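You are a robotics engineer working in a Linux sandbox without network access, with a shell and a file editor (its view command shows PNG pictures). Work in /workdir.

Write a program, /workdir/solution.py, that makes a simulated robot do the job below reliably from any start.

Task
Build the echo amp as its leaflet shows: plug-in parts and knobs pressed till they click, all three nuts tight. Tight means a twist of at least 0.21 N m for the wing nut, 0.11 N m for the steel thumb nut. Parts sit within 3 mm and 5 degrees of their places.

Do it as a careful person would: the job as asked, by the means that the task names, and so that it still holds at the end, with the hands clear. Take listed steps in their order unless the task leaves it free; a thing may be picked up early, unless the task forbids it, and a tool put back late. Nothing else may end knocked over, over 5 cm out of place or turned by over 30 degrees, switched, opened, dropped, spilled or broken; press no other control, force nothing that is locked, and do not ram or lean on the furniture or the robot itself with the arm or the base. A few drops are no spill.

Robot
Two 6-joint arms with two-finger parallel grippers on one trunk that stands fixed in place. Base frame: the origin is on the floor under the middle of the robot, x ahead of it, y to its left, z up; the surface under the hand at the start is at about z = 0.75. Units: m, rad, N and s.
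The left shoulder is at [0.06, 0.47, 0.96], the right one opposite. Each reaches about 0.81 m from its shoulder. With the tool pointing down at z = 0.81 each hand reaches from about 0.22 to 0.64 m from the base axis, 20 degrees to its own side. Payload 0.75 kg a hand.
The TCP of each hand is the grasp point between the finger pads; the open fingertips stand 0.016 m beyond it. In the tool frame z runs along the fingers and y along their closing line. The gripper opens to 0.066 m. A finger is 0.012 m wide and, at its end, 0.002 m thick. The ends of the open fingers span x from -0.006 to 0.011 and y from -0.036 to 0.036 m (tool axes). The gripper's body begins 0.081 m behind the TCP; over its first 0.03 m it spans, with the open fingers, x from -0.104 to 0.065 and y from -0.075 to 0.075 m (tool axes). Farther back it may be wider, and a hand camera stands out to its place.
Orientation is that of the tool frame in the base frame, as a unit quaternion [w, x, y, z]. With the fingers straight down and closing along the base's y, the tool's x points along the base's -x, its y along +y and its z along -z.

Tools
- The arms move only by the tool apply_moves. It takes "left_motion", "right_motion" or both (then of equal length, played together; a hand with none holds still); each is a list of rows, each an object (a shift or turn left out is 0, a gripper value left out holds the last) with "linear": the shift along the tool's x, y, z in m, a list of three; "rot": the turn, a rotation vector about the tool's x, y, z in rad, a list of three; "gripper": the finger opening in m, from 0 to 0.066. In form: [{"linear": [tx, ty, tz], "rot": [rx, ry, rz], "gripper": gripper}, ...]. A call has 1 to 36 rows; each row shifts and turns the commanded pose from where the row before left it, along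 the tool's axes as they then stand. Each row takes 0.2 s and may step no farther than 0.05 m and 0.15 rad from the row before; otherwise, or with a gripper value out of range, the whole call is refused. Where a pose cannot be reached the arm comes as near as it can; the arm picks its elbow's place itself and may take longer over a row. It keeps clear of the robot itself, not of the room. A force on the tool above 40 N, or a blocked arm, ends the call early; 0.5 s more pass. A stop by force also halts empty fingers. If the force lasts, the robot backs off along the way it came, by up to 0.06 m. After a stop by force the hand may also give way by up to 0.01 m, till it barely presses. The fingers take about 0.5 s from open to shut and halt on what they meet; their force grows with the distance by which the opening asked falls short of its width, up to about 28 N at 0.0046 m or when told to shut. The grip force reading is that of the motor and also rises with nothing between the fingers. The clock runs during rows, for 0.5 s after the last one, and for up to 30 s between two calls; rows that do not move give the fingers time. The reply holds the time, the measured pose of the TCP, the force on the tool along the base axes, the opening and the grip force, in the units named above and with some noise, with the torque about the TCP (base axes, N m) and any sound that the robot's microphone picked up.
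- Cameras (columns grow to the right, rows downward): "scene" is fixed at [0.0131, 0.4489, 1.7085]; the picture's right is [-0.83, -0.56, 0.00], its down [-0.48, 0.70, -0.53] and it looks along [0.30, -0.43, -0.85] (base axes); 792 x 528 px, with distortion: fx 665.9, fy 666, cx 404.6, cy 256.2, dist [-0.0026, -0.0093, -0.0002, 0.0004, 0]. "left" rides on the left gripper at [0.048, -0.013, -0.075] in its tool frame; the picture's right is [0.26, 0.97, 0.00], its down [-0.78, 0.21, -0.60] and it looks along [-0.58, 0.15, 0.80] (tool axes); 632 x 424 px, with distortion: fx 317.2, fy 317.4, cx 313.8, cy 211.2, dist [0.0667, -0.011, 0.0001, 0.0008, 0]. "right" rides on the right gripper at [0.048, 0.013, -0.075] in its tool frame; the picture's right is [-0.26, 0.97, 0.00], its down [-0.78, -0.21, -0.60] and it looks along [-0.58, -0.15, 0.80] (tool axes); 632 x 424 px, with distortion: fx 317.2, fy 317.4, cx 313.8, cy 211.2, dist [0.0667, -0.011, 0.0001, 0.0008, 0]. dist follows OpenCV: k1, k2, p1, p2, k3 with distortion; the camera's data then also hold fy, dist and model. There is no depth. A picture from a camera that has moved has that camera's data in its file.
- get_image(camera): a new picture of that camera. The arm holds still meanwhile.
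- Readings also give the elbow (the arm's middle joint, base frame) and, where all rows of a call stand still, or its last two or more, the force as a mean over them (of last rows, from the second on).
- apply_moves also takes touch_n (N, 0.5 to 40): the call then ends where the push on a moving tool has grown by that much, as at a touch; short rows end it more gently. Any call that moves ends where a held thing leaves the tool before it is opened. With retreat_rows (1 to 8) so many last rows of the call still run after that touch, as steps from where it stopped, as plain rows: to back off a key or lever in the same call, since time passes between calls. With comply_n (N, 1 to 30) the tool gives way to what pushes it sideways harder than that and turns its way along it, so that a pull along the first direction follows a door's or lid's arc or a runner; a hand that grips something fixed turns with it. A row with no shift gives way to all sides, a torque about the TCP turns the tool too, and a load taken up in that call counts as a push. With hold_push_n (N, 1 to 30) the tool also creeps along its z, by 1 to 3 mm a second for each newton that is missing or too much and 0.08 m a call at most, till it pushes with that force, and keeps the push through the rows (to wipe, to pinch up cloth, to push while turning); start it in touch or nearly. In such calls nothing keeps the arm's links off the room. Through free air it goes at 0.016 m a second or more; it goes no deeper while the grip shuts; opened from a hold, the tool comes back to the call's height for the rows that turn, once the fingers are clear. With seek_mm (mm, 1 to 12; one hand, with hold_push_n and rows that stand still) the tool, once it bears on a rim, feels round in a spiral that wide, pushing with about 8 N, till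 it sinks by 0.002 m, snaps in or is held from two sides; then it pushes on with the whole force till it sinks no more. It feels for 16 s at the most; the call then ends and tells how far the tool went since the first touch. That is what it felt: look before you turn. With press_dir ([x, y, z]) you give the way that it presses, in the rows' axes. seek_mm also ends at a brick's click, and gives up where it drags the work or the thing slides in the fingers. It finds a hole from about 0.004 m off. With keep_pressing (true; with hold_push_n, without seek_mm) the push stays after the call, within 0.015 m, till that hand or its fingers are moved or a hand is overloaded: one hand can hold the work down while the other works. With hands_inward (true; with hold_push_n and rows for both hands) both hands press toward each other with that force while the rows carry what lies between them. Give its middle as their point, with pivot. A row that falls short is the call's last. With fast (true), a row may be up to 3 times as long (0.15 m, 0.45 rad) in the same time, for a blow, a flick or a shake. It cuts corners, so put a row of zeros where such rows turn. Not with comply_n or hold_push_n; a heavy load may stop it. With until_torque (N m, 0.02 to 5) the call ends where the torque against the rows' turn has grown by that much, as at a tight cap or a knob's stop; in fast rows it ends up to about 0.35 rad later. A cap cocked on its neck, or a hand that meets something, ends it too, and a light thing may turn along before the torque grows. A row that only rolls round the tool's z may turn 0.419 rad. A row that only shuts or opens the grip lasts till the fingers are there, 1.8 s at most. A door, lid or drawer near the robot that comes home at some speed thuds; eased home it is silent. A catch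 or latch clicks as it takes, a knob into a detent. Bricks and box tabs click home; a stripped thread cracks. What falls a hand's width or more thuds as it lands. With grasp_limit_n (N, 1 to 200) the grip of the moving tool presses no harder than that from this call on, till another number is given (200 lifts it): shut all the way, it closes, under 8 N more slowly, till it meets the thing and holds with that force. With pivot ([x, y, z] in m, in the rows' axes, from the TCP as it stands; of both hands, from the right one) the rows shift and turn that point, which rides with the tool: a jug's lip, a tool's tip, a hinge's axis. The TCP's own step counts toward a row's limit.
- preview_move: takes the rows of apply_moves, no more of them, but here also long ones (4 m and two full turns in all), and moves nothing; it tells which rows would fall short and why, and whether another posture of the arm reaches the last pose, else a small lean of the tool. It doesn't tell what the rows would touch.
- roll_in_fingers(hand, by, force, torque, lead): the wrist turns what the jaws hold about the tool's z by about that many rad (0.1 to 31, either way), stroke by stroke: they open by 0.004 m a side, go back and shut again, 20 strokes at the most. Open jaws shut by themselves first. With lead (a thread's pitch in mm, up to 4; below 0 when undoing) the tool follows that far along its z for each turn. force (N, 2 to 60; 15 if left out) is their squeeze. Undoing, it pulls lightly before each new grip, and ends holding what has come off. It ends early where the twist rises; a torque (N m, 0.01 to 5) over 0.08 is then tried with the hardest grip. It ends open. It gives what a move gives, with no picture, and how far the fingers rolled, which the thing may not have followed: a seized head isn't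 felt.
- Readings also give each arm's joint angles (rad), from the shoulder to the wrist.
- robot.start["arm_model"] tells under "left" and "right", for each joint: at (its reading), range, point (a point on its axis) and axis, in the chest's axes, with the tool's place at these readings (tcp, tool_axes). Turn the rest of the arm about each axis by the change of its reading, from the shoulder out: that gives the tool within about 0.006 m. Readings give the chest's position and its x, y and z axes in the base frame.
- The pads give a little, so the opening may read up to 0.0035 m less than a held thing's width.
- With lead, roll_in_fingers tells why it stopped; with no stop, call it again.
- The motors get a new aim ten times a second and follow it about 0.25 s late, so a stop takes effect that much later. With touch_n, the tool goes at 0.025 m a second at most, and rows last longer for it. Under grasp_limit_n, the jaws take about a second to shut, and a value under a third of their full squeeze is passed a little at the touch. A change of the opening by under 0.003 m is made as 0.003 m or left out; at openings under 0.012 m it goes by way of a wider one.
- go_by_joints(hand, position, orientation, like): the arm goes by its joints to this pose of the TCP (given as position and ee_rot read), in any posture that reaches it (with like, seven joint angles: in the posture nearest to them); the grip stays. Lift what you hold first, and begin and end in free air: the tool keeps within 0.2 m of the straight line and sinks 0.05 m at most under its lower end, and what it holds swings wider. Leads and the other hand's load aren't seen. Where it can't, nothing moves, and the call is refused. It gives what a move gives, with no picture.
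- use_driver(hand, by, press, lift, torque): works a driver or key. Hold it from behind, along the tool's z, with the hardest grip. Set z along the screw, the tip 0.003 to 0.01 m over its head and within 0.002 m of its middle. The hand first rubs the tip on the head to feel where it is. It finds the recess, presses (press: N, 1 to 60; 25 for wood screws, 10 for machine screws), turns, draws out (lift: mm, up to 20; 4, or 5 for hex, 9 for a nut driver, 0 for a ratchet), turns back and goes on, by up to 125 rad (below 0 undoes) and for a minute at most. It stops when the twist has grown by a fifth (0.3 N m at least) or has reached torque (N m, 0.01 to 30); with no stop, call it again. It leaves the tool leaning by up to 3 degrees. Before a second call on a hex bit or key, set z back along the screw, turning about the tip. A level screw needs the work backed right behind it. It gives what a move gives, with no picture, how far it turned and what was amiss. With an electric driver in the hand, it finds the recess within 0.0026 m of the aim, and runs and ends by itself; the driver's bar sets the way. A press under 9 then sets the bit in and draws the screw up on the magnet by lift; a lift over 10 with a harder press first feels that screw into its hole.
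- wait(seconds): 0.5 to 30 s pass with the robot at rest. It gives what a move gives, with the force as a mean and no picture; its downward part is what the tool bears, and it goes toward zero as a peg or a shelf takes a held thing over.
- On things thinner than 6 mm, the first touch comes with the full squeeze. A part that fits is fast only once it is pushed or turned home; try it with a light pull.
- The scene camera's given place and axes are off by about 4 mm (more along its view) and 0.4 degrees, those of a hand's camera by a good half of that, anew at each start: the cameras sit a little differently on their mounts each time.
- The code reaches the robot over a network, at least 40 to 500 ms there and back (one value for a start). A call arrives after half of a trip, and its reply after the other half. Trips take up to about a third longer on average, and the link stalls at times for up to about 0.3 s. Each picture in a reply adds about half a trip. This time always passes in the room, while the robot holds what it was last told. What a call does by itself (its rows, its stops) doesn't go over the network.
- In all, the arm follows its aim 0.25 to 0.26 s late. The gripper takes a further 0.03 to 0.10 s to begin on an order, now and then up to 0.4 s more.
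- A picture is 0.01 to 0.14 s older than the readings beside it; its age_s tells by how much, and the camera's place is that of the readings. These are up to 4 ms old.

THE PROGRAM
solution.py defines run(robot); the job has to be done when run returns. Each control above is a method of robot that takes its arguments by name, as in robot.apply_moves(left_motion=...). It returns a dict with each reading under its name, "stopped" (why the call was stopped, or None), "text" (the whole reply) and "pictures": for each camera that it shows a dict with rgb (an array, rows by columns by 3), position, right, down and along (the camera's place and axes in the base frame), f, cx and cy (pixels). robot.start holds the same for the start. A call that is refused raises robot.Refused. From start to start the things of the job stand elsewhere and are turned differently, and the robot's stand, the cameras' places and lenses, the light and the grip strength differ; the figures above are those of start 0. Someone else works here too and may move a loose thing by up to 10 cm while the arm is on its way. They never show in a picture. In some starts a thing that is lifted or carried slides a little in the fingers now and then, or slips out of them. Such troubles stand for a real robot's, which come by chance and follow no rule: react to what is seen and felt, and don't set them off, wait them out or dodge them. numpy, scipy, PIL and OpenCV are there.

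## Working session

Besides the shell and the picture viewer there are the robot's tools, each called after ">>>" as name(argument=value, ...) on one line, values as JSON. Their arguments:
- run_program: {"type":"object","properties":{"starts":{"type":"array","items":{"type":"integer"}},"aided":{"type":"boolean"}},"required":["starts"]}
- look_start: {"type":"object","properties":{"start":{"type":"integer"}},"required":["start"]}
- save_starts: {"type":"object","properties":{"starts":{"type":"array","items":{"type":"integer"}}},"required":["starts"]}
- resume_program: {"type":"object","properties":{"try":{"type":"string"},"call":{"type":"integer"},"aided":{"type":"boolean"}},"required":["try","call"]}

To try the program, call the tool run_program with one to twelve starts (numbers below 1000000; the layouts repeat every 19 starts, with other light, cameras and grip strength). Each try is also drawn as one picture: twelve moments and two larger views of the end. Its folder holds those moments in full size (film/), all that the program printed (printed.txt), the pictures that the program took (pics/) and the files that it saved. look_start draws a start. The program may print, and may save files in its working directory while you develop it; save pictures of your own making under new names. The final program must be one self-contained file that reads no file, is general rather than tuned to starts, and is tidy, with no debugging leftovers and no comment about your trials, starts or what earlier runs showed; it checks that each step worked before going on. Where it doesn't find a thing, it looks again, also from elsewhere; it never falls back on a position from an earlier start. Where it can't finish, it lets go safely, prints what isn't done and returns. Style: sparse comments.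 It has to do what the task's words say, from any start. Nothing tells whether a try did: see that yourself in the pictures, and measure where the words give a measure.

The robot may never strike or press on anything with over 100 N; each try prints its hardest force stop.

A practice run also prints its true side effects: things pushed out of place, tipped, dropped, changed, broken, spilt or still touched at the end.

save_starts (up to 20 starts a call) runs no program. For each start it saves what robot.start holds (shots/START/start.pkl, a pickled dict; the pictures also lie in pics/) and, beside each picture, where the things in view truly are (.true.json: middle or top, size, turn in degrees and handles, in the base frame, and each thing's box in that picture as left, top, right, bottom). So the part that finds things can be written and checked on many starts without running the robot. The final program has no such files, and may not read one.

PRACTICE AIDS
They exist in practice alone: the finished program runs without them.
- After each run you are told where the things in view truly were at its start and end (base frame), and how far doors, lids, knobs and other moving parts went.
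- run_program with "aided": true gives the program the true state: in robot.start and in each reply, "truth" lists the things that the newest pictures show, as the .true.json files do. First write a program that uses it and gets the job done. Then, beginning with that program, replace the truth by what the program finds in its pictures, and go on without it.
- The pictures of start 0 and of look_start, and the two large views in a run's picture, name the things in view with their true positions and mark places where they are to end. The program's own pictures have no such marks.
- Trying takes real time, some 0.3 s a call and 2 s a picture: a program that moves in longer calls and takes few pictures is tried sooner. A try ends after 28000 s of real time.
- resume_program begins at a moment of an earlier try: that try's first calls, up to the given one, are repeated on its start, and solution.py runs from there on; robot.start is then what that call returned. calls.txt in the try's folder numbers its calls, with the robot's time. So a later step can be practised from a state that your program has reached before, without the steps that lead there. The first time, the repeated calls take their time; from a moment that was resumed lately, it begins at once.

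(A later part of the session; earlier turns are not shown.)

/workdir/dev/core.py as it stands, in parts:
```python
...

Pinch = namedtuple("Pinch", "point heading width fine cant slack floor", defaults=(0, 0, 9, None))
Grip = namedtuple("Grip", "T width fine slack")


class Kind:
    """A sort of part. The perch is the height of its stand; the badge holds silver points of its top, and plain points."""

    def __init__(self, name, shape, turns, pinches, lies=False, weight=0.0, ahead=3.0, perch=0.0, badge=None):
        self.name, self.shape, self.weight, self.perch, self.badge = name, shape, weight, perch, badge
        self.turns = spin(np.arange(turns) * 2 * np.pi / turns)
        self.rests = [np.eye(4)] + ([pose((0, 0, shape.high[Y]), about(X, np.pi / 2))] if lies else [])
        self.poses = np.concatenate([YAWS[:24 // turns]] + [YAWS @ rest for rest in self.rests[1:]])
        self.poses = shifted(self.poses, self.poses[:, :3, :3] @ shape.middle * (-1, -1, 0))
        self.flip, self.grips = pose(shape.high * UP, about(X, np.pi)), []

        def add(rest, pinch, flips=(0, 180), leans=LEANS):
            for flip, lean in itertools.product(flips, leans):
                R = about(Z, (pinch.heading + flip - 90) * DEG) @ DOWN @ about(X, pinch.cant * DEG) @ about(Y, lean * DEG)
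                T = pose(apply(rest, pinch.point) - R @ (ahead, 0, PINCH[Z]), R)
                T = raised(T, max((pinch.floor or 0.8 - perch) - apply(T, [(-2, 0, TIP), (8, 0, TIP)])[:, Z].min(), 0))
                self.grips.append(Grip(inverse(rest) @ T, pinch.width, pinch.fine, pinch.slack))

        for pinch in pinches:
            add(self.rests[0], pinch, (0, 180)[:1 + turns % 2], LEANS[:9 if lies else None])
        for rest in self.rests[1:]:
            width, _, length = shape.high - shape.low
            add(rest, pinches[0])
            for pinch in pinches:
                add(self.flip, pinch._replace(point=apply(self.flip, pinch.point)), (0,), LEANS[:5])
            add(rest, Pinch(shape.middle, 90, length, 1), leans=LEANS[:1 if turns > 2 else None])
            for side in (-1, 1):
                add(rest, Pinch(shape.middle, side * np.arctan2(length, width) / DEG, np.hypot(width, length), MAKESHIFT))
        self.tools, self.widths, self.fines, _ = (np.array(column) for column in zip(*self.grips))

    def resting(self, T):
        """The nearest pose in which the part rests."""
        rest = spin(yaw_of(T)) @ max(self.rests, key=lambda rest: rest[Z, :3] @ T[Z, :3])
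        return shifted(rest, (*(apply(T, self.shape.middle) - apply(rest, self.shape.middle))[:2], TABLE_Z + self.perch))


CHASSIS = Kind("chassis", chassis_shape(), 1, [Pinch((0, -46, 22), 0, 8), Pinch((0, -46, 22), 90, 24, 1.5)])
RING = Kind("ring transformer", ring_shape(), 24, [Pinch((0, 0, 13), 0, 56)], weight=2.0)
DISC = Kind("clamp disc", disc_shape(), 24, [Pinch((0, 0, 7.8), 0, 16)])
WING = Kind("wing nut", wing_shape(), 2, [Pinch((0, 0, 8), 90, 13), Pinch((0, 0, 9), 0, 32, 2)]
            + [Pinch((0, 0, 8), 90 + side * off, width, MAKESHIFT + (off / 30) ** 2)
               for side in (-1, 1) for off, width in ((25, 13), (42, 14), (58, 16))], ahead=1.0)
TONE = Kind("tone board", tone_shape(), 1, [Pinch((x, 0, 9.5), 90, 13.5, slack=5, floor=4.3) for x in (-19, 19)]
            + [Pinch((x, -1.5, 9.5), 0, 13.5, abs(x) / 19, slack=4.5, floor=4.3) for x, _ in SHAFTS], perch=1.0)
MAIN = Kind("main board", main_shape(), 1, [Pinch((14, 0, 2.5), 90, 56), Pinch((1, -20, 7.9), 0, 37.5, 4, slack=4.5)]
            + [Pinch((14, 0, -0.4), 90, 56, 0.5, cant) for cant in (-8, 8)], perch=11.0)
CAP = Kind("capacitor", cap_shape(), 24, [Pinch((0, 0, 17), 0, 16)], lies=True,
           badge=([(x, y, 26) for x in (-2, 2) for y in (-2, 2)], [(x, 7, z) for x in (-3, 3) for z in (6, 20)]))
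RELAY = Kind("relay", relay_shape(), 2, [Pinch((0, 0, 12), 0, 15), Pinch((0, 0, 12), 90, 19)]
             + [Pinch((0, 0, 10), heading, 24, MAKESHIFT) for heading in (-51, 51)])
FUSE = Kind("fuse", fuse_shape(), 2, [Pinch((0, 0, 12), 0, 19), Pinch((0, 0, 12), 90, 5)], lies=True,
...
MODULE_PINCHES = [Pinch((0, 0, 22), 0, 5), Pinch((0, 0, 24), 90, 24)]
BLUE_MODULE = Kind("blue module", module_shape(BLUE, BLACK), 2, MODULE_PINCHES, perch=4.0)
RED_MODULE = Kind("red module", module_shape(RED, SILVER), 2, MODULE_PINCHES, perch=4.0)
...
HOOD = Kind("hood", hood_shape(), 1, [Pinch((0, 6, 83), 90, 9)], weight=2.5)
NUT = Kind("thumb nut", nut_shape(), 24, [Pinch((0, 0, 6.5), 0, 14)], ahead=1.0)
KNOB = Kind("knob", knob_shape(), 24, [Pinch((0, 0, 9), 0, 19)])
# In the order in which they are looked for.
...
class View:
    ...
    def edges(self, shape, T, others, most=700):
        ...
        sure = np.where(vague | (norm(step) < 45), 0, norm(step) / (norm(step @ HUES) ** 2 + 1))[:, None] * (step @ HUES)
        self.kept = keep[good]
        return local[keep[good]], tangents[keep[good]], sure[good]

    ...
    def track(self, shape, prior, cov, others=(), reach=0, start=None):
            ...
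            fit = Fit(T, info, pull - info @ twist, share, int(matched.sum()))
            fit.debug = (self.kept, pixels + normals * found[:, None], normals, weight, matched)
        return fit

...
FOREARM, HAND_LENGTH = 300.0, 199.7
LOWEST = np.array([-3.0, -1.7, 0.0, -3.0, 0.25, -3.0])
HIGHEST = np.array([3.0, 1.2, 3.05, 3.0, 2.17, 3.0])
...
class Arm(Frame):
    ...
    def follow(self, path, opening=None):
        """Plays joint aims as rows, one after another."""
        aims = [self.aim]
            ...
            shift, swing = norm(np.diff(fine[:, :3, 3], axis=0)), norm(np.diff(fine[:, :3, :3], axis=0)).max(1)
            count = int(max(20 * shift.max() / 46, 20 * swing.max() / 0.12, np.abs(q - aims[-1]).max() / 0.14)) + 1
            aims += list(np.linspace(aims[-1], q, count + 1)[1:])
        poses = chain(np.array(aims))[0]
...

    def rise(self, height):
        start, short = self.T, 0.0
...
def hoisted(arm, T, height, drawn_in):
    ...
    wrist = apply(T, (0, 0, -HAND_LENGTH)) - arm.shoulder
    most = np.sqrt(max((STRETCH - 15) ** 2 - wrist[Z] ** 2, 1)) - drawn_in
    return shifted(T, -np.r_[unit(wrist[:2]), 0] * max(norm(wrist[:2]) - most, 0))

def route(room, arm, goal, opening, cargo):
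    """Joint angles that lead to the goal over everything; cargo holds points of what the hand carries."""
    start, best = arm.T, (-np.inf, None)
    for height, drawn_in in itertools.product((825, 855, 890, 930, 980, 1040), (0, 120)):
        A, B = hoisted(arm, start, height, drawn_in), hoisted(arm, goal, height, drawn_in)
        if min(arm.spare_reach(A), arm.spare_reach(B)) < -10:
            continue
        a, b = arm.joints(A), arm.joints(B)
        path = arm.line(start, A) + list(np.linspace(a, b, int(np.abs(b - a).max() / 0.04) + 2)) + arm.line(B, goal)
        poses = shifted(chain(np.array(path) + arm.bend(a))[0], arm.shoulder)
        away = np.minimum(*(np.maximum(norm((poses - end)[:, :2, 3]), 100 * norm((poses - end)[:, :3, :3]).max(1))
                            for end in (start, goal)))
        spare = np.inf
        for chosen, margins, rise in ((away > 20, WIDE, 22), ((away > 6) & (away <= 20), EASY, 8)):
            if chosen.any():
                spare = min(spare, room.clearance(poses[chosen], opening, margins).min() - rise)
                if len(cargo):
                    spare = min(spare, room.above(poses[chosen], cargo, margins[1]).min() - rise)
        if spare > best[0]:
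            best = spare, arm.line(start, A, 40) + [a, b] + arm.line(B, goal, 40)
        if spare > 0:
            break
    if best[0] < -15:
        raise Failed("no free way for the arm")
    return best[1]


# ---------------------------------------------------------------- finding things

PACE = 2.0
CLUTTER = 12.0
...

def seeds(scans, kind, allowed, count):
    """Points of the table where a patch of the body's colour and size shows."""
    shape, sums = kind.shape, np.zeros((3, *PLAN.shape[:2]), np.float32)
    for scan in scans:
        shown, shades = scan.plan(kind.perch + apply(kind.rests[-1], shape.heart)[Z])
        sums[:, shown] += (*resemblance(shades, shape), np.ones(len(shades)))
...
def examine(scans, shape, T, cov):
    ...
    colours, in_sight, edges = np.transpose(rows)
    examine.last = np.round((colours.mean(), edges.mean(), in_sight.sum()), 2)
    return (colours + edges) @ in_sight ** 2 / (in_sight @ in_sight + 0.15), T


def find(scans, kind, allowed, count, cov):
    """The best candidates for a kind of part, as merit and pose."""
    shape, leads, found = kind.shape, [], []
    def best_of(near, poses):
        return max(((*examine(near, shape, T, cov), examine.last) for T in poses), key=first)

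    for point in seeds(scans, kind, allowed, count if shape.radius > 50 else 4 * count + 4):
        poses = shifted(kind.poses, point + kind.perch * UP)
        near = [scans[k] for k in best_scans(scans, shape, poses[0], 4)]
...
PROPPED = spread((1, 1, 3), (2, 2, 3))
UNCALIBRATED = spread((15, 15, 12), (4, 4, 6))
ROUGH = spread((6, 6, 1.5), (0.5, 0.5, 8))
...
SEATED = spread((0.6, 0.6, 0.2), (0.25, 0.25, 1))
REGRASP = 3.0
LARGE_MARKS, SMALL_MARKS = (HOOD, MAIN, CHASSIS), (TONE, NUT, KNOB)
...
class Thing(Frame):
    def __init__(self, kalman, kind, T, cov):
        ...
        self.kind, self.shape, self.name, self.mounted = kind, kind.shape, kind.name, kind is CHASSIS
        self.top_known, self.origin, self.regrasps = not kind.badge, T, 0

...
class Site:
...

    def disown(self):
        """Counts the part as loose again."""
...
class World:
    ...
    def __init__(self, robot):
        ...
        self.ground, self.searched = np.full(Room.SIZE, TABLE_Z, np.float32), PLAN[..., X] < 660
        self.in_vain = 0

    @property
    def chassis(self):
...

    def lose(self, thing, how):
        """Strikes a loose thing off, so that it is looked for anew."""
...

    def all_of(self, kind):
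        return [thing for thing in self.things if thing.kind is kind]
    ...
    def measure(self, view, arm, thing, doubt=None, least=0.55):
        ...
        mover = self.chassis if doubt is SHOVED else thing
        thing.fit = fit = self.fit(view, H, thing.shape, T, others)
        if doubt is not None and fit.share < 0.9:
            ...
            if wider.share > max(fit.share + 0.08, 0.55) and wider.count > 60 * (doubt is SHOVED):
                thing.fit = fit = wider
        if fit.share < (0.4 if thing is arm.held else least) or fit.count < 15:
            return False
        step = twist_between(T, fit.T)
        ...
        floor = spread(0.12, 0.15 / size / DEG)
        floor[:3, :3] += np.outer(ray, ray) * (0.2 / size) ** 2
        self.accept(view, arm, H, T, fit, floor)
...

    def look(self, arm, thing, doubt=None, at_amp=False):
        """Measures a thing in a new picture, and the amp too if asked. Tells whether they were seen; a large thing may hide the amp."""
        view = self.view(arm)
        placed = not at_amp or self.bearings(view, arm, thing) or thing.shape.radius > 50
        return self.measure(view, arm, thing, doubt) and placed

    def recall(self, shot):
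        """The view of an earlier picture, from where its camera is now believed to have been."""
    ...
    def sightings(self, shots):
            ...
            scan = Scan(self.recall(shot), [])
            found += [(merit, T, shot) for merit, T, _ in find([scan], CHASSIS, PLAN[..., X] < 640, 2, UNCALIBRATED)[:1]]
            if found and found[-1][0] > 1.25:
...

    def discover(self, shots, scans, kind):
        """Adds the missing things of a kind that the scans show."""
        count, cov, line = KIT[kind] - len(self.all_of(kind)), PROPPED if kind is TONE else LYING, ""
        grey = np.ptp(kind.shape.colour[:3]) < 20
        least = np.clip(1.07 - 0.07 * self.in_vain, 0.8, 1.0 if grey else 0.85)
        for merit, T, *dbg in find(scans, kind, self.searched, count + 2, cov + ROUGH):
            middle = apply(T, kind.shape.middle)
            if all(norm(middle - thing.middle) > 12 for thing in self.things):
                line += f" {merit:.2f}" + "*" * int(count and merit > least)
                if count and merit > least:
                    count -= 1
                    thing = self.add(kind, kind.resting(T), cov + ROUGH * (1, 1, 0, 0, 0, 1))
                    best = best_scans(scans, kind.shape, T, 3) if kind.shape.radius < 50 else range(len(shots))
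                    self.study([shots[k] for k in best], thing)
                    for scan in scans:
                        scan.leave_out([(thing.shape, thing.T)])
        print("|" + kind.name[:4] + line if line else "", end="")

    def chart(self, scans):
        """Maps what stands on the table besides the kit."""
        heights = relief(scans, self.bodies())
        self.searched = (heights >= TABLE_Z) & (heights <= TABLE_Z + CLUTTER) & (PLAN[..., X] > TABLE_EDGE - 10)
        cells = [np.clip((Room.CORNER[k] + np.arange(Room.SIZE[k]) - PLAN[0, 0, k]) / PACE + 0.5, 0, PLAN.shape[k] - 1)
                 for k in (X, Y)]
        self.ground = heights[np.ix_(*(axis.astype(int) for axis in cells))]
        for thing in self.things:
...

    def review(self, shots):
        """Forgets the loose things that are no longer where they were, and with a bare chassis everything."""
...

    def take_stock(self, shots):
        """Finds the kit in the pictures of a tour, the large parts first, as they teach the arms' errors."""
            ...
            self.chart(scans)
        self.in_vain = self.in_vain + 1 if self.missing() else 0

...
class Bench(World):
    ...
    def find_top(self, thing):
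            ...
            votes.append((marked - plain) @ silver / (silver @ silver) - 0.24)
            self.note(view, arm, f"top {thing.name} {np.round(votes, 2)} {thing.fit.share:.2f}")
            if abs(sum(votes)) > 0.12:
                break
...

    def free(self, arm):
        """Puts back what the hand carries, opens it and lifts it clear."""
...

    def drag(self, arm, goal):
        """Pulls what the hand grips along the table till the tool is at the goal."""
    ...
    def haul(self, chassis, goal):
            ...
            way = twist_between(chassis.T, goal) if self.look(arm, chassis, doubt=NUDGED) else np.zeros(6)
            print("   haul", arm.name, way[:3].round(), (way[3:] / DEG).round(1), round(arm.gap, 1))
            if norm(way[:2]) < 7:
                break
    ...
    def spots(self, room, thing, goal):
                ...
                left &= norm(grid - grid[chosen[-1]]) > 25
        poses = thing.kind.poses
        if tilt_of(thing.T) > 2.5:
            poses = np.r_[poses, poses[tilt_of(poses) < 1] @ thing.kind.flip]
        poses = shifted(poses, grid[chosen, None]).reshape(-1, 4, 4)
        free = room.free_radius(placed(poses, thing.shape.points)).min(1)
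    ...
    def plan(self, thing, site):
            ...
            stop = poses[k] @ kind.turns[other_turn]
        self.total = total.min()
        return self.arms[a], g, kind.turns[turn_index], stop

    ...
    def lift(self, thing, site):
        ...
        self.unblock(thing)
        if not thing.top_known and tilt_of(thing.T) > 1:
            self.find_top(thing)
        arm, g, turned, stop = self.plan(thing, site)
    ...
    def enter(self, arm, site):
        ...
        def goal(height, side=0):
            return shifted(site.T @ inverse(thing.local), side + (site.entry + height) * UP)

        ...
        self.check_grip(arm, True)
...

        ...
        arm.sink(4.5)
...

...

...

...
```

```bash
cd /workdir/dev; cat > _p.py <<'E'
from ed import *
# ---- parts
between('p2','Pinch = namedtuple','CHASSIS = Kind','''Pinch = namedtuple("Pinch", "point heading width fine cant slack floor", defaults=(0, 0, 9, None))
Grip = namedtuple("Grip", "T width fine slack")


class Kind:
    """A sort of part.

    It stands on a perch or, if it lies, may lie on its side; falls are the axes and angles by which it can end up tipped.
    The badge holds silver points of its top, and plain points.
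    """

    def __init__(self, name, shape, turns, pinches, lies=False, falls=(), weight=0.0, ahead=3.0, perch=0.0, badge=None):
        self.name, self.shape, self.lies, self.weight = name, shape, lies, weight
        self.ahead, self.perch, self.badge = ahead, perch, badge
        self.turns, self.flip = spin(np.arange(turns) * 2 * np.pi / turns), self.tipped(X, 180)
        self.rests = [np.eye(4)] + [self.tipped(*fall) for fall in [(X, 90)] * lies + list(falls)]
        self.usual = raised(self.poses(self.rests[:1 + lies]), perch)
        self.grips = []
        for pinch in pinches:
            self.add(self.rests[0], pinch, (0, 180)[:1 + turns % 2], LEANS[:9 if lies else None])
            if len(self.rests) > 1 and turns > 1 and pinch.fine < MAKESHIFT:
                self.add(self.flip, pinch._replace(point=apply(self.flip, pinch.point)), (0,), LEANS[:5])
            for rest in self.rests[1:]:
                if tilt_of(rest) < 2.5 and abs((rest @ spin(pinch.heading * DEG))[Z, X]) < 0.1:
                    self.add(rest, pinch)
        if lies:
            width, _, length = shape.high - shape.low
            self.add(self.rests[1], Pinch(shape.middle, 90, length, 1), leans=LEANS[:1 if turns > 2 else None])
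            for heading in np.arctan2(length, width) / DEG * np.array([-1, 1]):
                self.add(self.rests[1], Pinch(shape.middle, heading, np.hypot(width, length), MAKESHIFT))
        self.tools, self.widths, self.fines, _ = (np.array(column) for column in zip(*self.grips))

    def tipped(self, axis, angle):
        R = about(axis, angle * DEG)
        return pose(-(np.vstack(self.shape.hulls) @ R[Z]).min() * UP, R)

    def add(self, rest, pinch, flips=(0, 180), leans=LEANS):
        """Adds grips whose fingertips stay above the part's floor and the table."""
        outline = [(-2, 0, TIP), (8, 0, TIP), (-7, 0, 1), (11, 0, 1)]
        for flip, lean in itertools.product(flips, leans):
            R = about(Z, (pinch.heading + flip - 90) * DEG) @ DOWN @ about(X, pinch.cant * DEG) @ about(Y, lean * DEG)
            T = pose(apply(rest, pinch.point) - R @ (self.ahead, 0, PINCH[Z]), R)
            if pinch.floor:
                T = shifted(T, max(pinch.floor - apply(inverse(rest) @ T, outline)[:, Z].min(), 0) * rest[:3, Z])
            T = raised(T, max(0.8 - self.perch * (rest is self.rests[0]) - apply(T, outline)[:, Z].min(), 0))
            self.grips.append(Grip(inverse(rest) @ T, pinch.width, pinch.fine, pinch.slack))

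    def poses(self, rests):
        """The distinct ways to turn the part in these rests, with its middle over the origin."""
        poses = np.concatenate([YAWS[:24 // len(self.turns) if abs(rest[Z, Z]) > 0.9 else 24] @ rest for rest in rests])
        return shifted(poses, poses[:, :3, :3] @ self.shape.middle * (-1, -1, 0))

    def resting(self, T):
        """The nearest pose in which the part rests."""
        rest = max(self.rests, key=lambda rest: rest[Z, :3] @ T[Z, :3])
        level = TABLE_Z + self.perch * (rest is self.rests[0] and T[Z, 3] > TABLE_Z + self.perch / 2 - 1)
        rest = spin(yaw_of(T @ inverse(rest))) @ rest
        return shifted(rest, (*(apply(T, self.shape.middle) - apply(rest, self.shape.middle))[:2], level))


''')
between('p2','WING = Kind','CAP = Kind','''WING = Kind("wing nut", wing_shape(), 2, [Pinch((0, 0, 8), 90, 13), Pinch((0, 0, 9), 0, 32, 2)]
            + [Pinch((0, 0, 8), 90 + off, 13.5, MAKESHIFT + (off / 30) ** 2) for off in (-42, -25, 25, 42)],
            falls=[(X, 90)], ahead=1.0)
TONE = Kind("tone board", tone_shape(), 1, [Pinch((x, 0, 9.5), 90, 13.5, slack=5, floor=4.3) for x in (-19, 19)]
            + [Pinch((x, -1.5, 9.5), 0, 13.5, abs(x) / 19, slack=4.5, floor=4.3) for x, _ in SHAFTS],
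            falls=[(X, -103), (X, 103)], perch=1.0)
MAIN = Kind("main board", main_shape(), 1, [Pinch((14, 0, 2.5), 90, 56), Pinch((14, 0.5, 6), 90, 54, 1.5, floor=1.4),
                                            Pinch((-12, -0.5, 7.6), 0, 11.5, 3, slack=5, floor=2.3)]
            + [Pinch((14, 0, -0.4), 90, 56, 0.5, cant) for cant in (-8, 8)], perch=11.0)
''')
sub('p2','''for heading in (-51, 51)])''','''for heading in (-51, 51)], falls=[(X, 90), (Y, 90)])''')
sub('p2','2, MODULE_PINCHES, perch=4.0)','2, MODULE_PINCHES, falls=[(Y, 92)], perch=4.0)',2)
sub('p2','[Pinch((0, 0, 6.5), 0, 14)], ahead=1.0)','[Pinch((0, 0, 6.5), 0, 14)], falls=[(X, 90)], ahead=1.0)')
sub('p2','[Pinch((0, 0, 9), 0, 19)])','''[Pinch((0, 0, 9), 0, 19)], falls=[(X, 90), (X, 180)],
            badge=([(x, y, 16) for x in (-3, 3) for y in (-3, 3)], [(x, 8.5, z) for x in (-4, 4) for z in (4, 11)]))''')
# ---- vision dev lines
sub('p3','        self.kept = keep[good]\n','        self.kept = keep[good]  # DEV\n')
sub('p3','normals, weight, matched)\n','normals, weight, matched)  # DEV\n')
# ---- arm
sub('p5','-3.0, 0.25, -3.0]','-3.0, 0.1, -3.0]')
sub('p5','''            count = int(max(20 * shift.max() / 46, 20 * swing.max() / 0.12, np.abs(q - aims[-1]).max() / 0.14)) + 1
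''','''            length = max(20 * shift.max() / 46, 20 * swing.max() / 0.12, np.abs(q - aims[-1]).max() / 0.14)
            count = int(length / np.clip(min(q[2], aims[-1][2]) - 0.2, 0.45, 1) ** 2) + 1
''')
sub('p5','"""Plays joint aims as rows, one after another."""','"""Plays joint aims as rows; slowly near full stretch, where the joints\' friction reads as a large force."""')
sub('p5','''    def rise(self, height):''','''    def relax(self):
        self.go(self.exact_joints() + SAG)

    def rise(self, height):''')
# ---- route
between('p6','def route(',None,'''def route(room, arm, goal, opening, cargo):
    """Joint angles that lead to the goal over everything; cargo holds points of what the hand carries."""
    start, best = arm.T, (-np.inf, None)
    ways = itertools.product((825, 855, 890, 930, 980, 1040), (0, 60, 130, 200), (0, 60, 130, 200))
    for height, first_in, last_in in sorted(ways, key=lambda way: way[0] + (way[1] + way[2]) / 4):
        A, B = hoisted(arm, start, height, first_in), hoisted(arm, goal, height, last_in)
        if min(arm.spare_reach(A), arm.spare_reach(B)) < -10:
            continue
        a, b = arm.joints(A), arm.joints(B)
        path = arm.line(start, A) + list(np.linspace(a, b, int(np.abs(b - a).max() / 0.04) + 2)) + arm.line(B, goal)
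        poses = shifted(chain(np.array(path) + arm.bend(a))[0], arm.shoulder)
        away = np.minimum(*(np.maximum(norm((poses - end)[:, :2, 3]), 100 * norm((poses - end)[:, :3, :3]).max(1))
                            for end in (start, goal)))
        off_table = len(cargo) and poses[:, X, 3].min() < min(start[X, 3], goal[X, 3], TABLE_EDGE + 20) - 8
        spare = -5.0 if off_table else np.inf
        for chosen, margins, rise in ((away > 20, WIDE, 22), ((away > 6) & (away <= 20), EASY, 8)):
            if chosen.any() and spare > best[0]:
                spare = min(spare, room.clearance(poses[chosen], opening, margins).min() - rise)
                if len(cargo):
                    spare = min(spare, room.above(poses[chosen], cargo, margins[1]).min() - rise)
        if spare > best[0]:
            best = spare, arm.line(start, A, 40) + [a, b] + arm.line(B, goal, 40)
        if spare > 0:
            break
    if best[0] < -15:
        raise Failed("no free way for the arm")
    return best[1]


''')
sub('p6','(STRETCH - 15) ** 2','(STRETCH - 22) ** 2')
# ---- find
sub('p7','def seeds(scans, kind, allowed, count):','def seeds(scans, shape, height, allowed, count):')
sub('p7','shape, sums = kind.shape, np.zeros((3, *PLAN.shape[:2]), np.float32)','sums = np.zeros((3, *PLAN.shape[:2]), np.float32)')
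sub('p7','scan.plan(kind.perch + apply(kind.rests[-1], shape.heart)[Z])','scan.plan(height)')
sub('p7','    examine.last = np.round((colours.mean(), edges.mean(), in_sight.sum()), 2)\n','')
sub('p7','''def find(scans, kind, allowed, count, cov):
    """The best candidates for a kind of part, as merit and pose."""''','''def find(scans, kind, lies, allowed, count, cov):
    """The best candidates for a kind of part that lies in one of these ways, as merit and pose."""''')
sub('p7','max(((*examine(near, shape, T, cov), examine.last) for T in poses), key=first)','max((examine(near, shape, T, cov) for T in poses), key=first)')
sub('p7','''seeds(scans, kind, allowed, count if shape.radius > 50 else 4 * count + 4):
        poses = shifted(kind.poses, point + kind.perch * UP)''','''seeds(scans, shape, apply(lies[-1], shape.heart)[Z], allowed, count if shape.radius > 50 else 4 * count + 4):
        poses = shifted(lies, point)''')
# ---- world
sub('p8','UNCALIBRATED =','FALLEN = spread((1, 1, 2), (4, 4, 3))\nUNCALIBRATED =')
sub('p8','self.top_known, self.origin, self.regrasps = not kind.badge, T, 0','self.top_known, self.two_way = not kind.badge, kind.lies or tilt_of(T) > 1\n        self.origin, self.regrasps = T, 0')
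sub('p8','''    def disown(self):''','''    def take_over(self, height, cov, turned=0.0):
        """From now on the part rides on the amp, so high above its seat."""
        yaw = yaw_of(inverse(self.T) @ self.part.T) + turned
        self.part.reset(self.base, self.local @ pose((0, 0, height), about(Z, yaw)), cov)

    def disown(self):''')
sub('p8','        self.in_vain = 0\n\n    @property','        self.sites, self.lost, self.in_vain, self.amp_seen = [], {}, 0, False\n\n    @property')
between('p8','    def lose(self','    def all_of','''    def forget(self, thing):
        """Strikes a loose thing off, so that it is looked for anew."""
        self.things.remove(thing)
        self.lost[thing.kind] = thing.place

    def lose(self, thing, how):
        if not thing.mounted:
            self.forget(thing)
        raise Failed(f"the {thing.name} {how}")

''')
sub('p8','thing.fit = fit = self.fit(view, H, thing.shape, T, others)','fit = self.fit(view, H, thing.shape, T, others)')
sub('p8','                thing.fit = fit = wider\n','                fit = wider\n        thing.fit = fit\n')
sub('p8','self.origin, self.regrasps = T, 0','self.origin, self.regrasps, self.fit = T, 0, None')
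sub('p8','np.outer(ray, ray) * (0.2 / size) ** 2','np.outer(ray, ray) * ((0.5 if thing is arm.held else 0.2) / size) ** 2')
between('p8','    def look(self','    def recall','''    def look(self, arm, thing, doubt=None, at_amp=False):
        """Measures a thing in a new picture, and the amp too if asked. Tells whether the thing was seen."""
        view = self.view(arm)
        self.amp_seen = at_amp and self.bearings(view, arm, thing)
        return self.measure(view, arm, thing, doubt)

''')
sub('p8','for merit, T, _ in find([scan], CHASSIS, PLAN[..., X] < 640, 2, UNCALIBRATED)[:1]]','for merit, T in find([scan], CHASSIS, CHASSIS.usual, PLAN[..., X] < 640, 2, UNCALIBRATED)[:1]]')
between('p8','    def discover(','    def chart(','''    def discover(self, shots, scans, kind):
        """Adds the missing things of a kind that the scans show. Near where one was lost, it may have fallen over."""
        count, cov = KIT[kind] - len(self.all_of(kind)), PROPPED if kind is TONE else LYING
        grey = np.ptp(kind.shape.colour[:3]) < 20
        least = np.clip(1.07 - 0.07 * self.in_vain, 0.8, 1.0 if grey else 0.85)
        found = find(scans, kind, kind.usual, self.searched, count + 2, cov + ROUGH)
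        if kind in self.lost:
            cov = FALLEN if kind.shape.radius > 25 else cov
            near = self.searched & (norm(PLAN - self.lost[kind][:2]) < 160 + 80 * self.in_vain)
            for rest in kind.rests[2 if kind.lies else kind.shape.radius < 25 and not kind.perch:]:
                found += find(scans, kind, kind.poses([rest]), near, count + 1, cov + ROUGH)
        print("|" + kind.name[:4], end="")  # DEV
        for merit, T in sorted(found, key=first, reverse=True):
            middle = apply(T, kind.shape.middle)
            if all(norm(middle - thing.middle) > 12 for thing in self.things):  # DEV
                print(f" {merit:.2f}" + "*" * int(count and merit > least), end="")  # DEV
            if count and merit > least and all(norm(middle - thing.middle) > 12 for thing in self.things):
                count -= 1
                thing = self.add(kind, kind.resting(T), cov + ROUGH * (1, 1, 0, 0, 0, 1))
                best = best_scans(scans, kind.shape, T, 3) if kind.shape.radius < 50 else range(len(shots))
                self.study([shots[k] for k in best], thing)
                for scan in scans:
                    scan.leave_out([(thing.shape, thing.T)])

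''')
between('p8','    def review(','    def take_stock(','''    def confirm(self, shots, scans, thing, least):
        """Tells whether the best pictures show the thing where it is believed to be."""
        seen = [self.measure(self.recall(shots[k]), shots[k][0], thing, SET_DOWN, least)
                for k in best_scans(scans, thing.shape, thing.T, 4)]
        print("   unconfirmed", thing.name, seen) if 2 * sum(seen) < len(seen) else None  # DEV
        return 2 * sum(seen) >= len(seen)

    def review(self, shots):
        """Forgets the loose things that are no longer where they were, and with a bare chassis everything."""
        for shot in shots:
            self.bearings(self.recall(shot), shot[0])
        loose, bare = self.loose(), len(self.loose()) == len(self.things) - 1
        scans = self.scans(shots, loose + [self.chassis] * bare)
        if bare and not self.confirm(shots, scans, self.chassis, 0.6):
            self.things = []
            return
        for thing in loose:
            if not self.confirm(shots, scans, thing, 0.6):
                self.forget(thing)

    def search_sites(self, shots):
        """Looks whether lost parts stand at their sites."""
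        for site in self.sites:
            if site.kind in self.lost and site.kind in self.missing() and site.base and not site.part:
                thing = self.add(site.kind, site.T, SEATED)
                if not self.confirm(shots, [Scan(self.recall(shot), []) for shot in shots], thing, 0.7):
                    self.things.remove(thing)

''')
sub('p8','        self.in_vain = self.in_vain + 1','        self.search_sites(shots)\n        self.in_vain = self.in_vain + 1')
# ---- bench
sub('p9','{thing.fit.share:.2f}")\n','{thing.fit.share:.2f}")  # DEV\n')
between('p9','    def free(','    def drag(','''    def refuge(self, arm):
        """Where to put down what the hand carries: a small thing on a bare spot, a large one where it came from."""
        thing, room = arm.held, self.room()
        poses, cramped = self.spots(room, thing, thing.place)
        poses = poses[:, None] @ thing.kind.turns
        costs = grasp_costs(room, arm, poses @ inverse(thing.local), arm.hold.width, 0.3) + cramped[:, None] + tilt_of(poses)
        if thing.shape.radius > 35 or np.isinf(costs).all():
            return thing.origin
        return poses[np.unravel_index(costs.argmin(), costs.shape)]

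    def free(self, arm):
        """Puts down what the hand carries, opens it and lifts it clear."""
        thing = arm.held
        for _ in range(2):
            if arm.held and not thing.mounted and arm.gap > 0.5 * arm.hold.width:
                with suppress(Failed):
                    arm.rise(25)
                    self.set_down(arm, self.refuge(arm), checked=False)
        if arm.held and thing.mounted:
            thing.attach(None if thing is self.chassis else self.chassis)
        elif arm.held:
            self.forget(thing)
        arm.held, arm.load = None, 0.0
        with suppress(Stopped):
            arm.grip(min(arm.gap + 10, 66))
            arm.rise(45)

''')
sub('p9','round(arm.gap, 1))\n','round(arm.gap, 1))  # DEV\n')
between('p9','        poses = thing.kind.poses\n','        poses = shifted(poses, grid','''        kind, tilt = thing.kind, tilt_of(thing.T)
        rests = [rest for rest in kind.rests if tilt_of(rest) < 2.5] if kind.lies or tilt > 1 else kind.rests[:1]
        poses = kind.poses(rests + [kind.flip] * int(tilt > 2.5))
''')
sub('p9','        self.total = total.min()\n','        self.total = total.min()  # DEV\n')
sub('p9','tilt_of(thing.T) > 1:\n            self.find_top','1 < tilt_of(thing.T) < 2.5:\n            self.find_top')
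between('p9','        self.travel(arm, goal(60 if','    def push_home(','''        for height in (60 if thing.kind is HOOD else 25, 70):
            self.travel(arm, goal(height))
            self.check_grip(arm, True)
            if self.amp_seen or thing.shape.radius > 50:
                break
        else:
            raise Failed("the amp is not where it was")
        bias = np.zeros(3)
        for attempt in range(10):
            side = 0.45 * np.sqrt(max(attempt - 1, 0)) * about(Z, 2.4 * attempt)[:, X]
            for landing in range(5):
                arm.land(goal(3, side + bias))
                if not landing:
                    self.check_grip(arm, True)
                off = apply(thing.T, site.keys) - apply(goal(3, side + bias) @ thing.local, site.keys)
                if norm(off[:, :2]).max() < site.play * (1 + landing / 5):
                    break
            before = site.miss(thing)  # DEV
            arm.sink(4.5 - sunk())
            for depth in (-np.inf, 0.8):
                if depth < sunk() < 2.2:
                    arm.go(arm.aim + arm.lean_on(-3 * UP, thing.place))
            print("   enter", attempt, landing, np.round(before, 2), np.round(site.miss(thing), 2), bias.round(1), arm.force)  # DEV
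            if sunk() < 0.8:
                bias = np.clip(bias + 0.5 * (site.T[:3, 3] + side - thing.place) * (1, 1, 0), -2, 2)
            elif sunk() < 2.2 and site.clicks and attempt > 1:
                self.press(arm, thing.place, (7, 10, 13))
            if sunk() > 2.2 or "snap" in arm.heard:
                return
        raise Failed(f"the {thing.name} does not go in")

    def press(self, arm, point, forces):
        """Bears down harder and harder till a part is heard to click or something gives."""
        q, level = arm.aim, arm.place[Z]
        with suppress(Stopped):
            for force in forces:
                if "snap" in arm.heard or arm.place[Z] < level - 2.5:
                    break
                arm.go(q + arm.lean_on(-force * UP, point))
                print("   press", force, arm.force, round(arm.place[Z] - level, 1), arm.heard)  # DEV

    def insert(self, thing, site):
        """Brings a part to its site. A nut is left in the fingers, on the start of its thread."""
        arm = self.fetch(thing, site)
        arm.heard = ""
        self.enter(arm, site)
        site.part, site.arm, thing.mounted = thing, arm, True
        if site.torque:
            arm.sink(site.miss(thing)[1] - 4)
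            return site.take_over(5, THREADED)
        if "snap" not in arm.heard:
            arm.sink(site.miss(thing)[1] + 0.5)
            self.press(arm, thing.place, (7, 10, 13, 16) if site.clicks else (3,))
        site.done = site.clicks and "snap" in arm.heard
        print("   seat", np.round(site.miss(thing), 2))  # DEV
        arm.relax()
        self.chassis.loosen(JOLTED * (1 + site.miss(thing)[0] ** 2))
        self.let_go(arm, site.base)
        site.take_over(0, SEATED)
        seen = self.look(arm, thing, SLIPPED, True)
        sideways, height = site.miss(thing)
        print("   left", seen, np.round(site.miss(thing), 2))  # DEV
        site.done |= not site.clicks and seen and sideways < 3 and height < 2

''')
sub('p9','''(site.entry + height) * UP)

''','''(site.entry + height) * UP)

        def sunk():
            return site.entry - site.miss(thing)[1]

''')
sub('p9','''        self.press(arm, site, apply(thing.T, top), (10, 14, 18, 21))
''','''        self.press(arm, apply(thing.T, top), (10, 14, 18))
        site.done |= "snap" in arm.heard
''')
sub('p9','kind.tools[kind.widths == kind.widths[0]]).reshape','kind.tools[(kind.widths == kind.widths[0]) & (tilt_of(kind.tools) > 2)]).reshape')
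between('p9','    def regrip(',None,'''    def nut_grip(self, site, ahead):
        """The tool's pose at the start of a stroke, with the nut so far ahead of the roll axis."""
        nut, arm, winged = site.part, site.arm, site.kind is WING
        heading = joints_for(shifted(pose(nut.place, DOWN), -arm.shoulder))[0][5] + 1.45
        R = about(Z, heading + winged * wrap(yaw_of(nut.T) - heading, np.pi)) @ DOWN
        return pose(nut.place + (TIP + (4.5 if winged else 3.8) - site.miss(nut)[1]) * UP - ahead * R[:, X], R)

    def screw(self, site):
        """Turns a nut home in strokes. A wing nut is tight at its torque, a round one once the fingers have slipped on it."""
        nut, arm, winged = site.part, site.arm, site.kind is WING
        opening, free, proof, rubs = 42 if winged else 26, [], 0.0, False
        if not arm.held:
            self.travel(arm, raised(self.nut_grip(site, 0), 25), opening)
            self.look(arm, nut, SLIPPED, True)
        for stroke in range(32):
            height = site.miss(nut)[1]
            near_seat = height < (2 if rubs else 1)
            if not arm.held:
                self.settle(arm, self.nut_grip(site, 2.5 if near_seat else 0.8), 1.0, 0.7)
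                arm.grip(0)
                if arm.gap < 9:
                    site.give_up()
                arm.held = nut
            start, roll, idle = arm.aim, arm.q[5], np.mean(free) if free else 0.1
            if winged:
                extra = arm.twist(np.pi, 0.45, idle + 1.45 * site.torque) - idle
                proof += 0.5 * (near_seat and extra[-1] >= 1.45 * site.torque)
            else:
                extra = (arm.twist(1.8, 0.3) if near_seat else arm.twist(np.pi, 0.45, idle + 1.1 * site.torque)) - idle
                proof += near_seat * max(extra.mean() - 0.02, 0) / (2.2 * site.torque)
            free += list(extra + idle) if stroke and height > 2 else []
            rubs, turned, arm.held = extra[-3:].mean() > 0.06, arm.q[5] - roll, None
            site.take_over(max(height - turned / 7.3, 0), THREADED + winged * spread(0, (0, 0, 15)), -turned)
            self.chassis.loosen(4 * JOLTED)
            arm.grip(opening)
            if not stroke or height < 2:
                self.look(arm, nut, at_amp=True)
            arm.go(start)
            self.look(arm, nut, at_amp=True)
            print("   stroke", stroke, np.round(site.miss(nut), 1), round(idle, 3), (extra * 100).round(), round(proof, 2), TRUE(self, nut))  # DEV
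            if proof >= 1:
                site.done = True
                return arm.rise(35)
        raise Failed(f"the {nut.name} does not tighten")


''')
sub('p8','REGRASP =','THREADED = spread((0.3, 0.3, 0.5), (0.3, 0.3, 1))\nREGRASP =')
# ---- job
sub('pA','self.sites, self.tours = [], 0','self.tours = 0')
sub('pA','self.keep(shots)\n','self.keep(shots)  # DEV\n')
between('pA','        print("   berth"','        return shifts[best]','''        print("   berth", shifts[best], round(cost[best], 1), [thing.name for thing, hinder in zip(small, hinders) if hinder[best]])  # DEV
''')
sub('pA','''        return spare[min(''','''        for thing in spare:
            if site.miss(thing)[0] < 12:
                return thing
        return spare[min(''')
sub('pA','''            if site.done:
                return
''','''            if site.done:
                return self.reseat(site)
''')
sub('pA','if len(site.kind.rests) > 1:','if thing.two_way:')
sub('pA','''    def work(self):''','''    def reseat(self, site):
        """Presses the plug-in parts round a site again if one was heard to come loose."""
        if "pop" in site.arm.heard:
            for other in self.sites:
                if other.clicks and other.done and norm(other.T[:3, 3] - site.T[:3, 3]) < 45:
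                    other.done = False
                    self.push_home(other)
                    other.done = True

    def work(self):''')
E
python3 _p.py && cat > build.py <<'E'
import sys,glob
src=''.join(open(f).read() for f in sorted(glob.glob('/workdir/dev/src/p*.py')))
open('/workdir/dev/core.py','w').write(src)
if len(sys.argv)>1:
    src='import sys\nsys.path.insert(0,"/workdir/dev")\nfrom devkit import *\n'+open('/workdir/dev/'+sys.argv[1]).read()
else: src=''.join(l for l in src.splitlines(True) if not l.rstrip().endswith('# DEV'))
open('/workdir/solution.py','w').write(src.rstrip()+'\n')
E
python3 build.py e16.py; python3 -c "
from devkit import *
for k in KINDS.values(): print(k.name,len(k.grips),len(k.usual),len(k.rests),end=' | ')
"; cat t23.py; ls /tmp/all*.state | tr '\n' ' '; cat t18.py
```

```text
chassis 52 24 1 | ring transformer 13 1 1 | clamp disc 13 1 1 | wing nut 114 12 2 | tone board 364 24 3 | main board 130 24 1 | capacitor 94 25 2 | relay 114 12 3 | fuse 132 36 2 | heat sink 132 36 2 | blue module 62 12 2 | red module 62 12 2 | hood 26 24 1 | thumb nut 44 1 2 | knob 44 1 3 | # offline dry run of the plans
from t18 import *
def dry(b,verbose=False):
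    b.__class__=Job;b.ground[:141]=np.minimum(b.ground[:141],749)
    ch=b.chassis;b.sites=leaflet(ch);out=[]
    def lift(thing,site):
        b.unblock(thing);arm,g,tu,stop=core_plan(b,thing,site);thing.local=thing.local@tu;G=thing.T@thing.kind.tools[g]
        out.append(('' if site else thing.name[:4]+':')+f'{arm.name[0]}{180-tilt_of(G)/DEG:.0f}'+(f'>{180-tilt_of((site.T if stop is None else stop)@thing.kind.tools[g])/DEG:.0f}'))
        if stop is None: out[-1]+=f'({b.total:.0f})';return arm
        thing.local=stop
    b.lift=lift
    def haul(chassis,goal):
        costs=b.costs(b.room([chassis]),CHASSIS,[chassis.T,goal],0.3).sum(0)[...,0];out.append(f'haul{costs.min():.1f}');chassis.local=goal
    b.haul=haul
    b.make_room()
    for site in b.sites:
        out.append('|'+site.kind.name[:4])
        def insert(thing,site):
            try: b.fetch(thing,site)
            except Failed as e: out.append('FAILED!!!');print('  ',thing.name,thing.middle.round(),'here');why(b,thing,thing.T);print('   site',site.T[:3,3].round());why(b,thing,site.T,top=2)
            site.part,thing.mounted,site.done=thing,True,True;thing.reset(site.base,site.local,SEATED)
        b.insert=insert;b.screw=lambda s:0
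        b.fill(site)
    if '-q' not in os.environ.get('Q',''): print('   ',' '.join(out))
import devkit;core_plan=devkit._plan;devkit.save=lambda *a:0
if __name__=='__main__':
  for n in sys.argv[1:]:
    b=restore(Dummy(),f'/tmp/all{n}.state');print(n,int(n)%19,b.chassis.place.round())
    dry(b)
/tmp/all0.state /tmp/all19.state /tmp/all20.state /tmp/all21.state /tmp/all22.state /tmp/all23.state /tmp/all24.state /tmp/all26.state /tmp/all31.state /tmp/all32.state /tmp/all33.state /tmp/all34.state /tmp/all35.state /tmp/all37.state from t11 import *
from sheet import sheet,lab
def draw(b,room=None,extra=()):
    m=(room or b.room()).maps[0];im=np.full(m.shape+(3,),255,np.uint8);im[m<750]=170
    k=m>750;im[k]=cv2.applyColorMap(np.clip((m[k]-750)*2.5+20,0,255).astype(np.uint8),cv2.COLORMAP_JET)[:,0]
    for pts in extra: cv2.polylines(im,[(pts[:,:2]-Room.CORNER)[:,::-1].round().astype(np.int32)],True,(0,0,0),2)
    return cv2.resize(im[100:700,150:1600][::-1,::-1],None,fx=.4,fy=.4,interpolation=cv2.INTER_AREA)
def dump(b,f):
    for t in b.things: t.fit=None
    with open(f,'wb') as f: p=P(f);p.robot=b.robot;p.dump(b)
if __name__=='__main__':
  for n in sys.argv[1:]:
    b,shots,truth=prep(n);t0=time.time();b.take_stock(shots)
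    print('\n  ',n,chk(b,truth,[CHASSIS,*KIT]),len(b.things),round(time.time()-t0));dump(b,f'/tmp/all{n}.state')
```

```bash
cd /workdir/dev; cat > _p.py <<'E'
from ed import *
between('p8','        count, cov = KIT[kind]','        print("|" + kind.name','''        count, cov = KIT[kind] - len(self.all_of(kind)), PROPPED if kind is TONE else LYING
        cov = FALLEN if kind in self.lost and kind.shape.radius > 25 else cov
        grey = np.ptp(kind.shape.colour[:3]) < 20
        least = np.clip(1.07 - 0.07 * self.in_vain, 0.8, 1.0 if grey else 0.85)
        found = find(scans, kind, kind.usual, self.searched, count + 2, cov + ROUGH)
        for rest in kind.rests if kind in self.lost else ():
            near = self.searched & (norm(PLAN - self.lost[kind][:2]) < 160 + 80 * self.in_vain)
            found += find(scans, kind, kind.poses([rest]), near, count + 1, cov + ROUGH)
''')
E
python3 _p.py; python3 build.py e16.py; export OMP_NUM_THREADS=1; (python3 t18.py 20 22 24 31 33 35 > /tmp/a.txt 2>&1 &  python3 t18.py 21 23 26 32 34 37 > /tmp/b.txt 2>&1; wait); grep -v '^|' /tmp/a.txt /tmp/b.txt | cut -c1-220
```

```text
/tmp/a.txt:   20  20 60
/tmp/a.txt:   22  20 72
/tmp/a.txt:   24  20 66
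/tmp/a.txt:   31  20 66
/tmp/a.txt:   33  20 63
/tmp/a.txt:   35  20 66
/tmp/b.txt:   21  20 58
/tmp/b.txt:   23  capac[-5.  0.  0.]38/-0 20 69
/tmp/b.txt:   26  20 68
/tmp/b.txt:   32  20 75
/tmp/b.txt:   34  20 65
/tmp/b.txt:   37  20 67
```

```bash
cd /workdir/dev; export OMP_NUM_THREADS=1; (python3 t23.py 20 22 24 31 33 35 > /tmp/a.txt 2>&1 &  python3 t23.py 21 23 26 32 34 37 > /tmp/b.txt 2>&1; wait); cat /tmp/a.txt /tmp/b.txt | grep -v berth | sed -E 's/\|[a-z ]{4} [lr][0-9]+>[0-9]+\([0-4]\)//g' | cut -c1-420
```

```text
20 1 [469.  67. 750.]

===== 2 ring transformer
Traceback (most recent call last):
  File "/workdir/dev/t23.py", line 29, in <module>
    dry(b)
    ~~~^^^
  File "/workdir/dev/t23.py", line 23, in dry
    b.fill(site)
    ~~~~~~^^^^^^
  File "/workdir/dev/devkit.py", line 132, in fill
    i=self.sites.index(site)+2;save(self,f's{i}_{NS[0]}');print('=====',i,site.kind.name);self.step=i;_fill(self,site)
                                                                                                      ~~~~~^^^^^^^^^^^
  File "/workdir/dev/core.py", line 2310, in fill
    return self.reseat(site)
           ~~~~~~~~~~~^^^^^^
  File "/workdir/dev/core.py", line 2320, in reseat
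    if "pop" in site.arm.heard:
                ^^^^^^^^^^^^^^
AttributeError: 'NoneType' object has no attribute 'heard'
21 2 [484.  70. 749.]

===== 2 ring transformer
Traceback (most recent call last):
  File "/workdir/dev/t23.py", line 29, in <module>
    dry(b)
    ~~~^^^
  File "/workdir/dev/t23.py", line 23, in dry
    b.fill(site)
    ~~~~~~^^^^^^
  File "/workdir/dev/devkit.py", line 132, in fill
    i=self.sites.index(site)+2;save(self,f's{i}_{NS[0]}');print('=====',i,site.kind.name);self.step=i;_fill(self,site)
                                                                                                      ~~~~~^^^^^^^^^^^
  File "/workdir/dev/core.py", line 2310, in fill
    return self.reseat(site)
           ~~~~~~~~~~~^^^^^^
  File "/workdir/dev/core.py", line 2320, in reseat
    if "pop" in site.arm.heard:
                ^^^^^^^^^^^^^^
AttributeError: 'NoneType' object has no attribute 'heard'
```

```bash
cd /workdir/dev; sed -i 's/b.insert=insert;b.screw=lambda s:0/b.insert=insert;b.screw=b.reseat=lambda s:0/' t23.py; export OMP_NUM_THREADS=1; (python3 t23.py 20 22 24 31 33 35 > /tmp/a.txt 2>&1 &  python3 t23.py 21 23 26 32 34 37 > /tmp/b.txt 2>&1; wait); cat /tmp/a.txt /tmp/b.txt | grep -v 'berth\|=====\|^$' | sed -E 's/\|[a-z ]{4} [lr][0-9]+>[0-9]+\([0-4]\)//g; s/ +/ /g' | cut -c1-330
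```

```text
20 1 [469. 67. 750.]
 ring:l0>0 thum:r0>0 haul0.0 |fuse r32>32 r40>50 r0>0(0) |capa r40>50 l0>0(0) |capa r0>0 r40>50 l0>0(0) |heat r0>0 r40>50 l0>0(0) |thum r0>0 l8>8 l0>0(0) 
22 3 [522. 1. 750.]
 ring:l1>0 capa:r0>0 haul1.7 |main r8>8(5) |fuse r32>32 r40>50 r0>0(0) |capa r0>0 r40>50 r8>8(1) |capa r0>0 r40>50 r8>8(1) |heat r40>50 r0>0(0) |thum r24>24 l24>24 l0>0(0) 
24 5 [457. 68. 750.]
 ring:l0>0 haul0.0 |wing l24>24 l0>0(0) |main r16>16(8) |fuse r0>0 r40>50 r0>0(0) |capa r48>42 l0>0(0) |capa r0>0 r40>50 l0>0(0) |heat r40>50 r0>0(0) |thum l40>40 l0>0(0) |knob l24>24 l0>0(0)
31 12 [514. 49. 750.]
 ring:l0>0 rela:r0>0 haul0.2 |tone r40>40 r0>0(0) |main r8>8(5) |fuse r0>0 r40>50 r0>0(0) |capa r48>42 r8>8(2) |capa r48>42 r8>8(1) |heat r32>32 r40>50 r8>8(1) |thum r16>16 l24>24 l0>0(0) |knob l32>32 l0>0(0) 
33 14 [417. 113. 749.]
 haul0.0 |tone r0>0 l24>24 l0>0(0) |main r24>24 l24>24(9) |fuse r0>0 l40>50 l0>0(0) |rela l16>16 l0>0(0) |capa r0>0 l40>50 l0>0(0) |capa r0>0 r40>50 l0>0(0) |heat r8>8 r40>50 l0>0(0) |blue r0>0 l0>0(0) |red r1>0 l0>0(0) |hood thum:l24>24 l0>0(0) |thum r0>0 l0>0(0) 
35 16 [441. -86. 750.]
 ring:l8>8 haul0.2 |clam l0>0 r8>8(1) |wing hood:l0>0 l40>40 r0>0(0) |main r8>8(7) |fuse r40>40 r40>50 r0>0(0) |capa r0>0 r40>50 r0>0(0) |capa r0>0 r40>50 r0>0(0) |heat r0>0 r40>50 r0>0(0) |hood l24>24(6) |knob l0>0 r0>0(0) |knob l0>0 r0>0(0) |knob l0>0 r0>0(0) 
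21 2 [484. 70. 749.]
 ring:l0>0 fuse:r0>0 haul0.0 |fuse r40>50 r0>0(0) |capa r0>0 r40>50 l0>0(0) |capa r40>50 l0>0(0) |heat r0>0 r40>50 r0>0(0) |thum r32>32 l16>16 l0>0(0) |knob l32>32 l0>0(0) |knob l32>32 l0>0(0) |knob l24>24 l0>0(0) 
23 4 [437. -29. 750.]
 capa:r0>0 haul0.0 |wing l32>32 l0>0(0) |main r8>8(7) |fuse r0>0 r40>50 r0>0(0) |capa r0>0 r40>50 r0>0(0) |capa r30>0 r40>50 r0>0(0) |heat r0>0 r40>50 r0>0(0) |thum r24>24 l16>16 l0>0(0) |knob l32>32 l0>0(0) 
26 7 [519. 82. 750.]
 ring:l0>0 thum:r0>0 haul0.0 |fuse r32>32 r40>50 r0>0(0) |capa r0>0 r40>50 r8>8(1) |capa r48>42 r8>8(1) |heat r16>16 r40>50 r0>0(0) |thum r32>32 l32>32 l0>0(0) 
32 13 [434. -31. 750.]
 tone:r0>0 haul0.2 |ring l0>0 r0>0(0) |clam l32>32 r0>0(0) |wing l0>0 r0>0(1) |fuse r0>0 r40>50 r0>0(0) |capa r48>42 r0>0(0) |capa r0>0 r40>50 r0>0(0) |heat r0>0 r40>50 r0>0(0) |hood l32>32(11) 
34 15 [424. -50. 750.]
 clam:r0>0 haul0.2 |wing l24>24 r0>0(0) |fuse r40>50 r0>0(0) |capa r0>0 r40>50 r0>0(0) |capa r48>42 r0>0(0) |heat r0>0 r40>50 r0>0(0) |thum r16>16 l16>16 l0>0(0) |knob l24>24(6) |knob l32>32 l16>16(3) 
37 18 [453. 143. 750.]
 haul0.0 |main r16>16 l0>0(3) |fuse r16>16 r40>50 l0>0(0) |rela r0>0 l0>0(0) |capa r0>0 r40>50 l0>0(0) |capa r0>0 r40>50 l0>0(0) |heat r0>0 r40>50 l0>0(0) |red r1>0 l0>0(0) |thum r32>32 l0>0(0) |thum r32>32 l0>0(0) 
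```

```bash
cd /workdir/dev
python3 build.py e16.py
```

```text
(no output)
```

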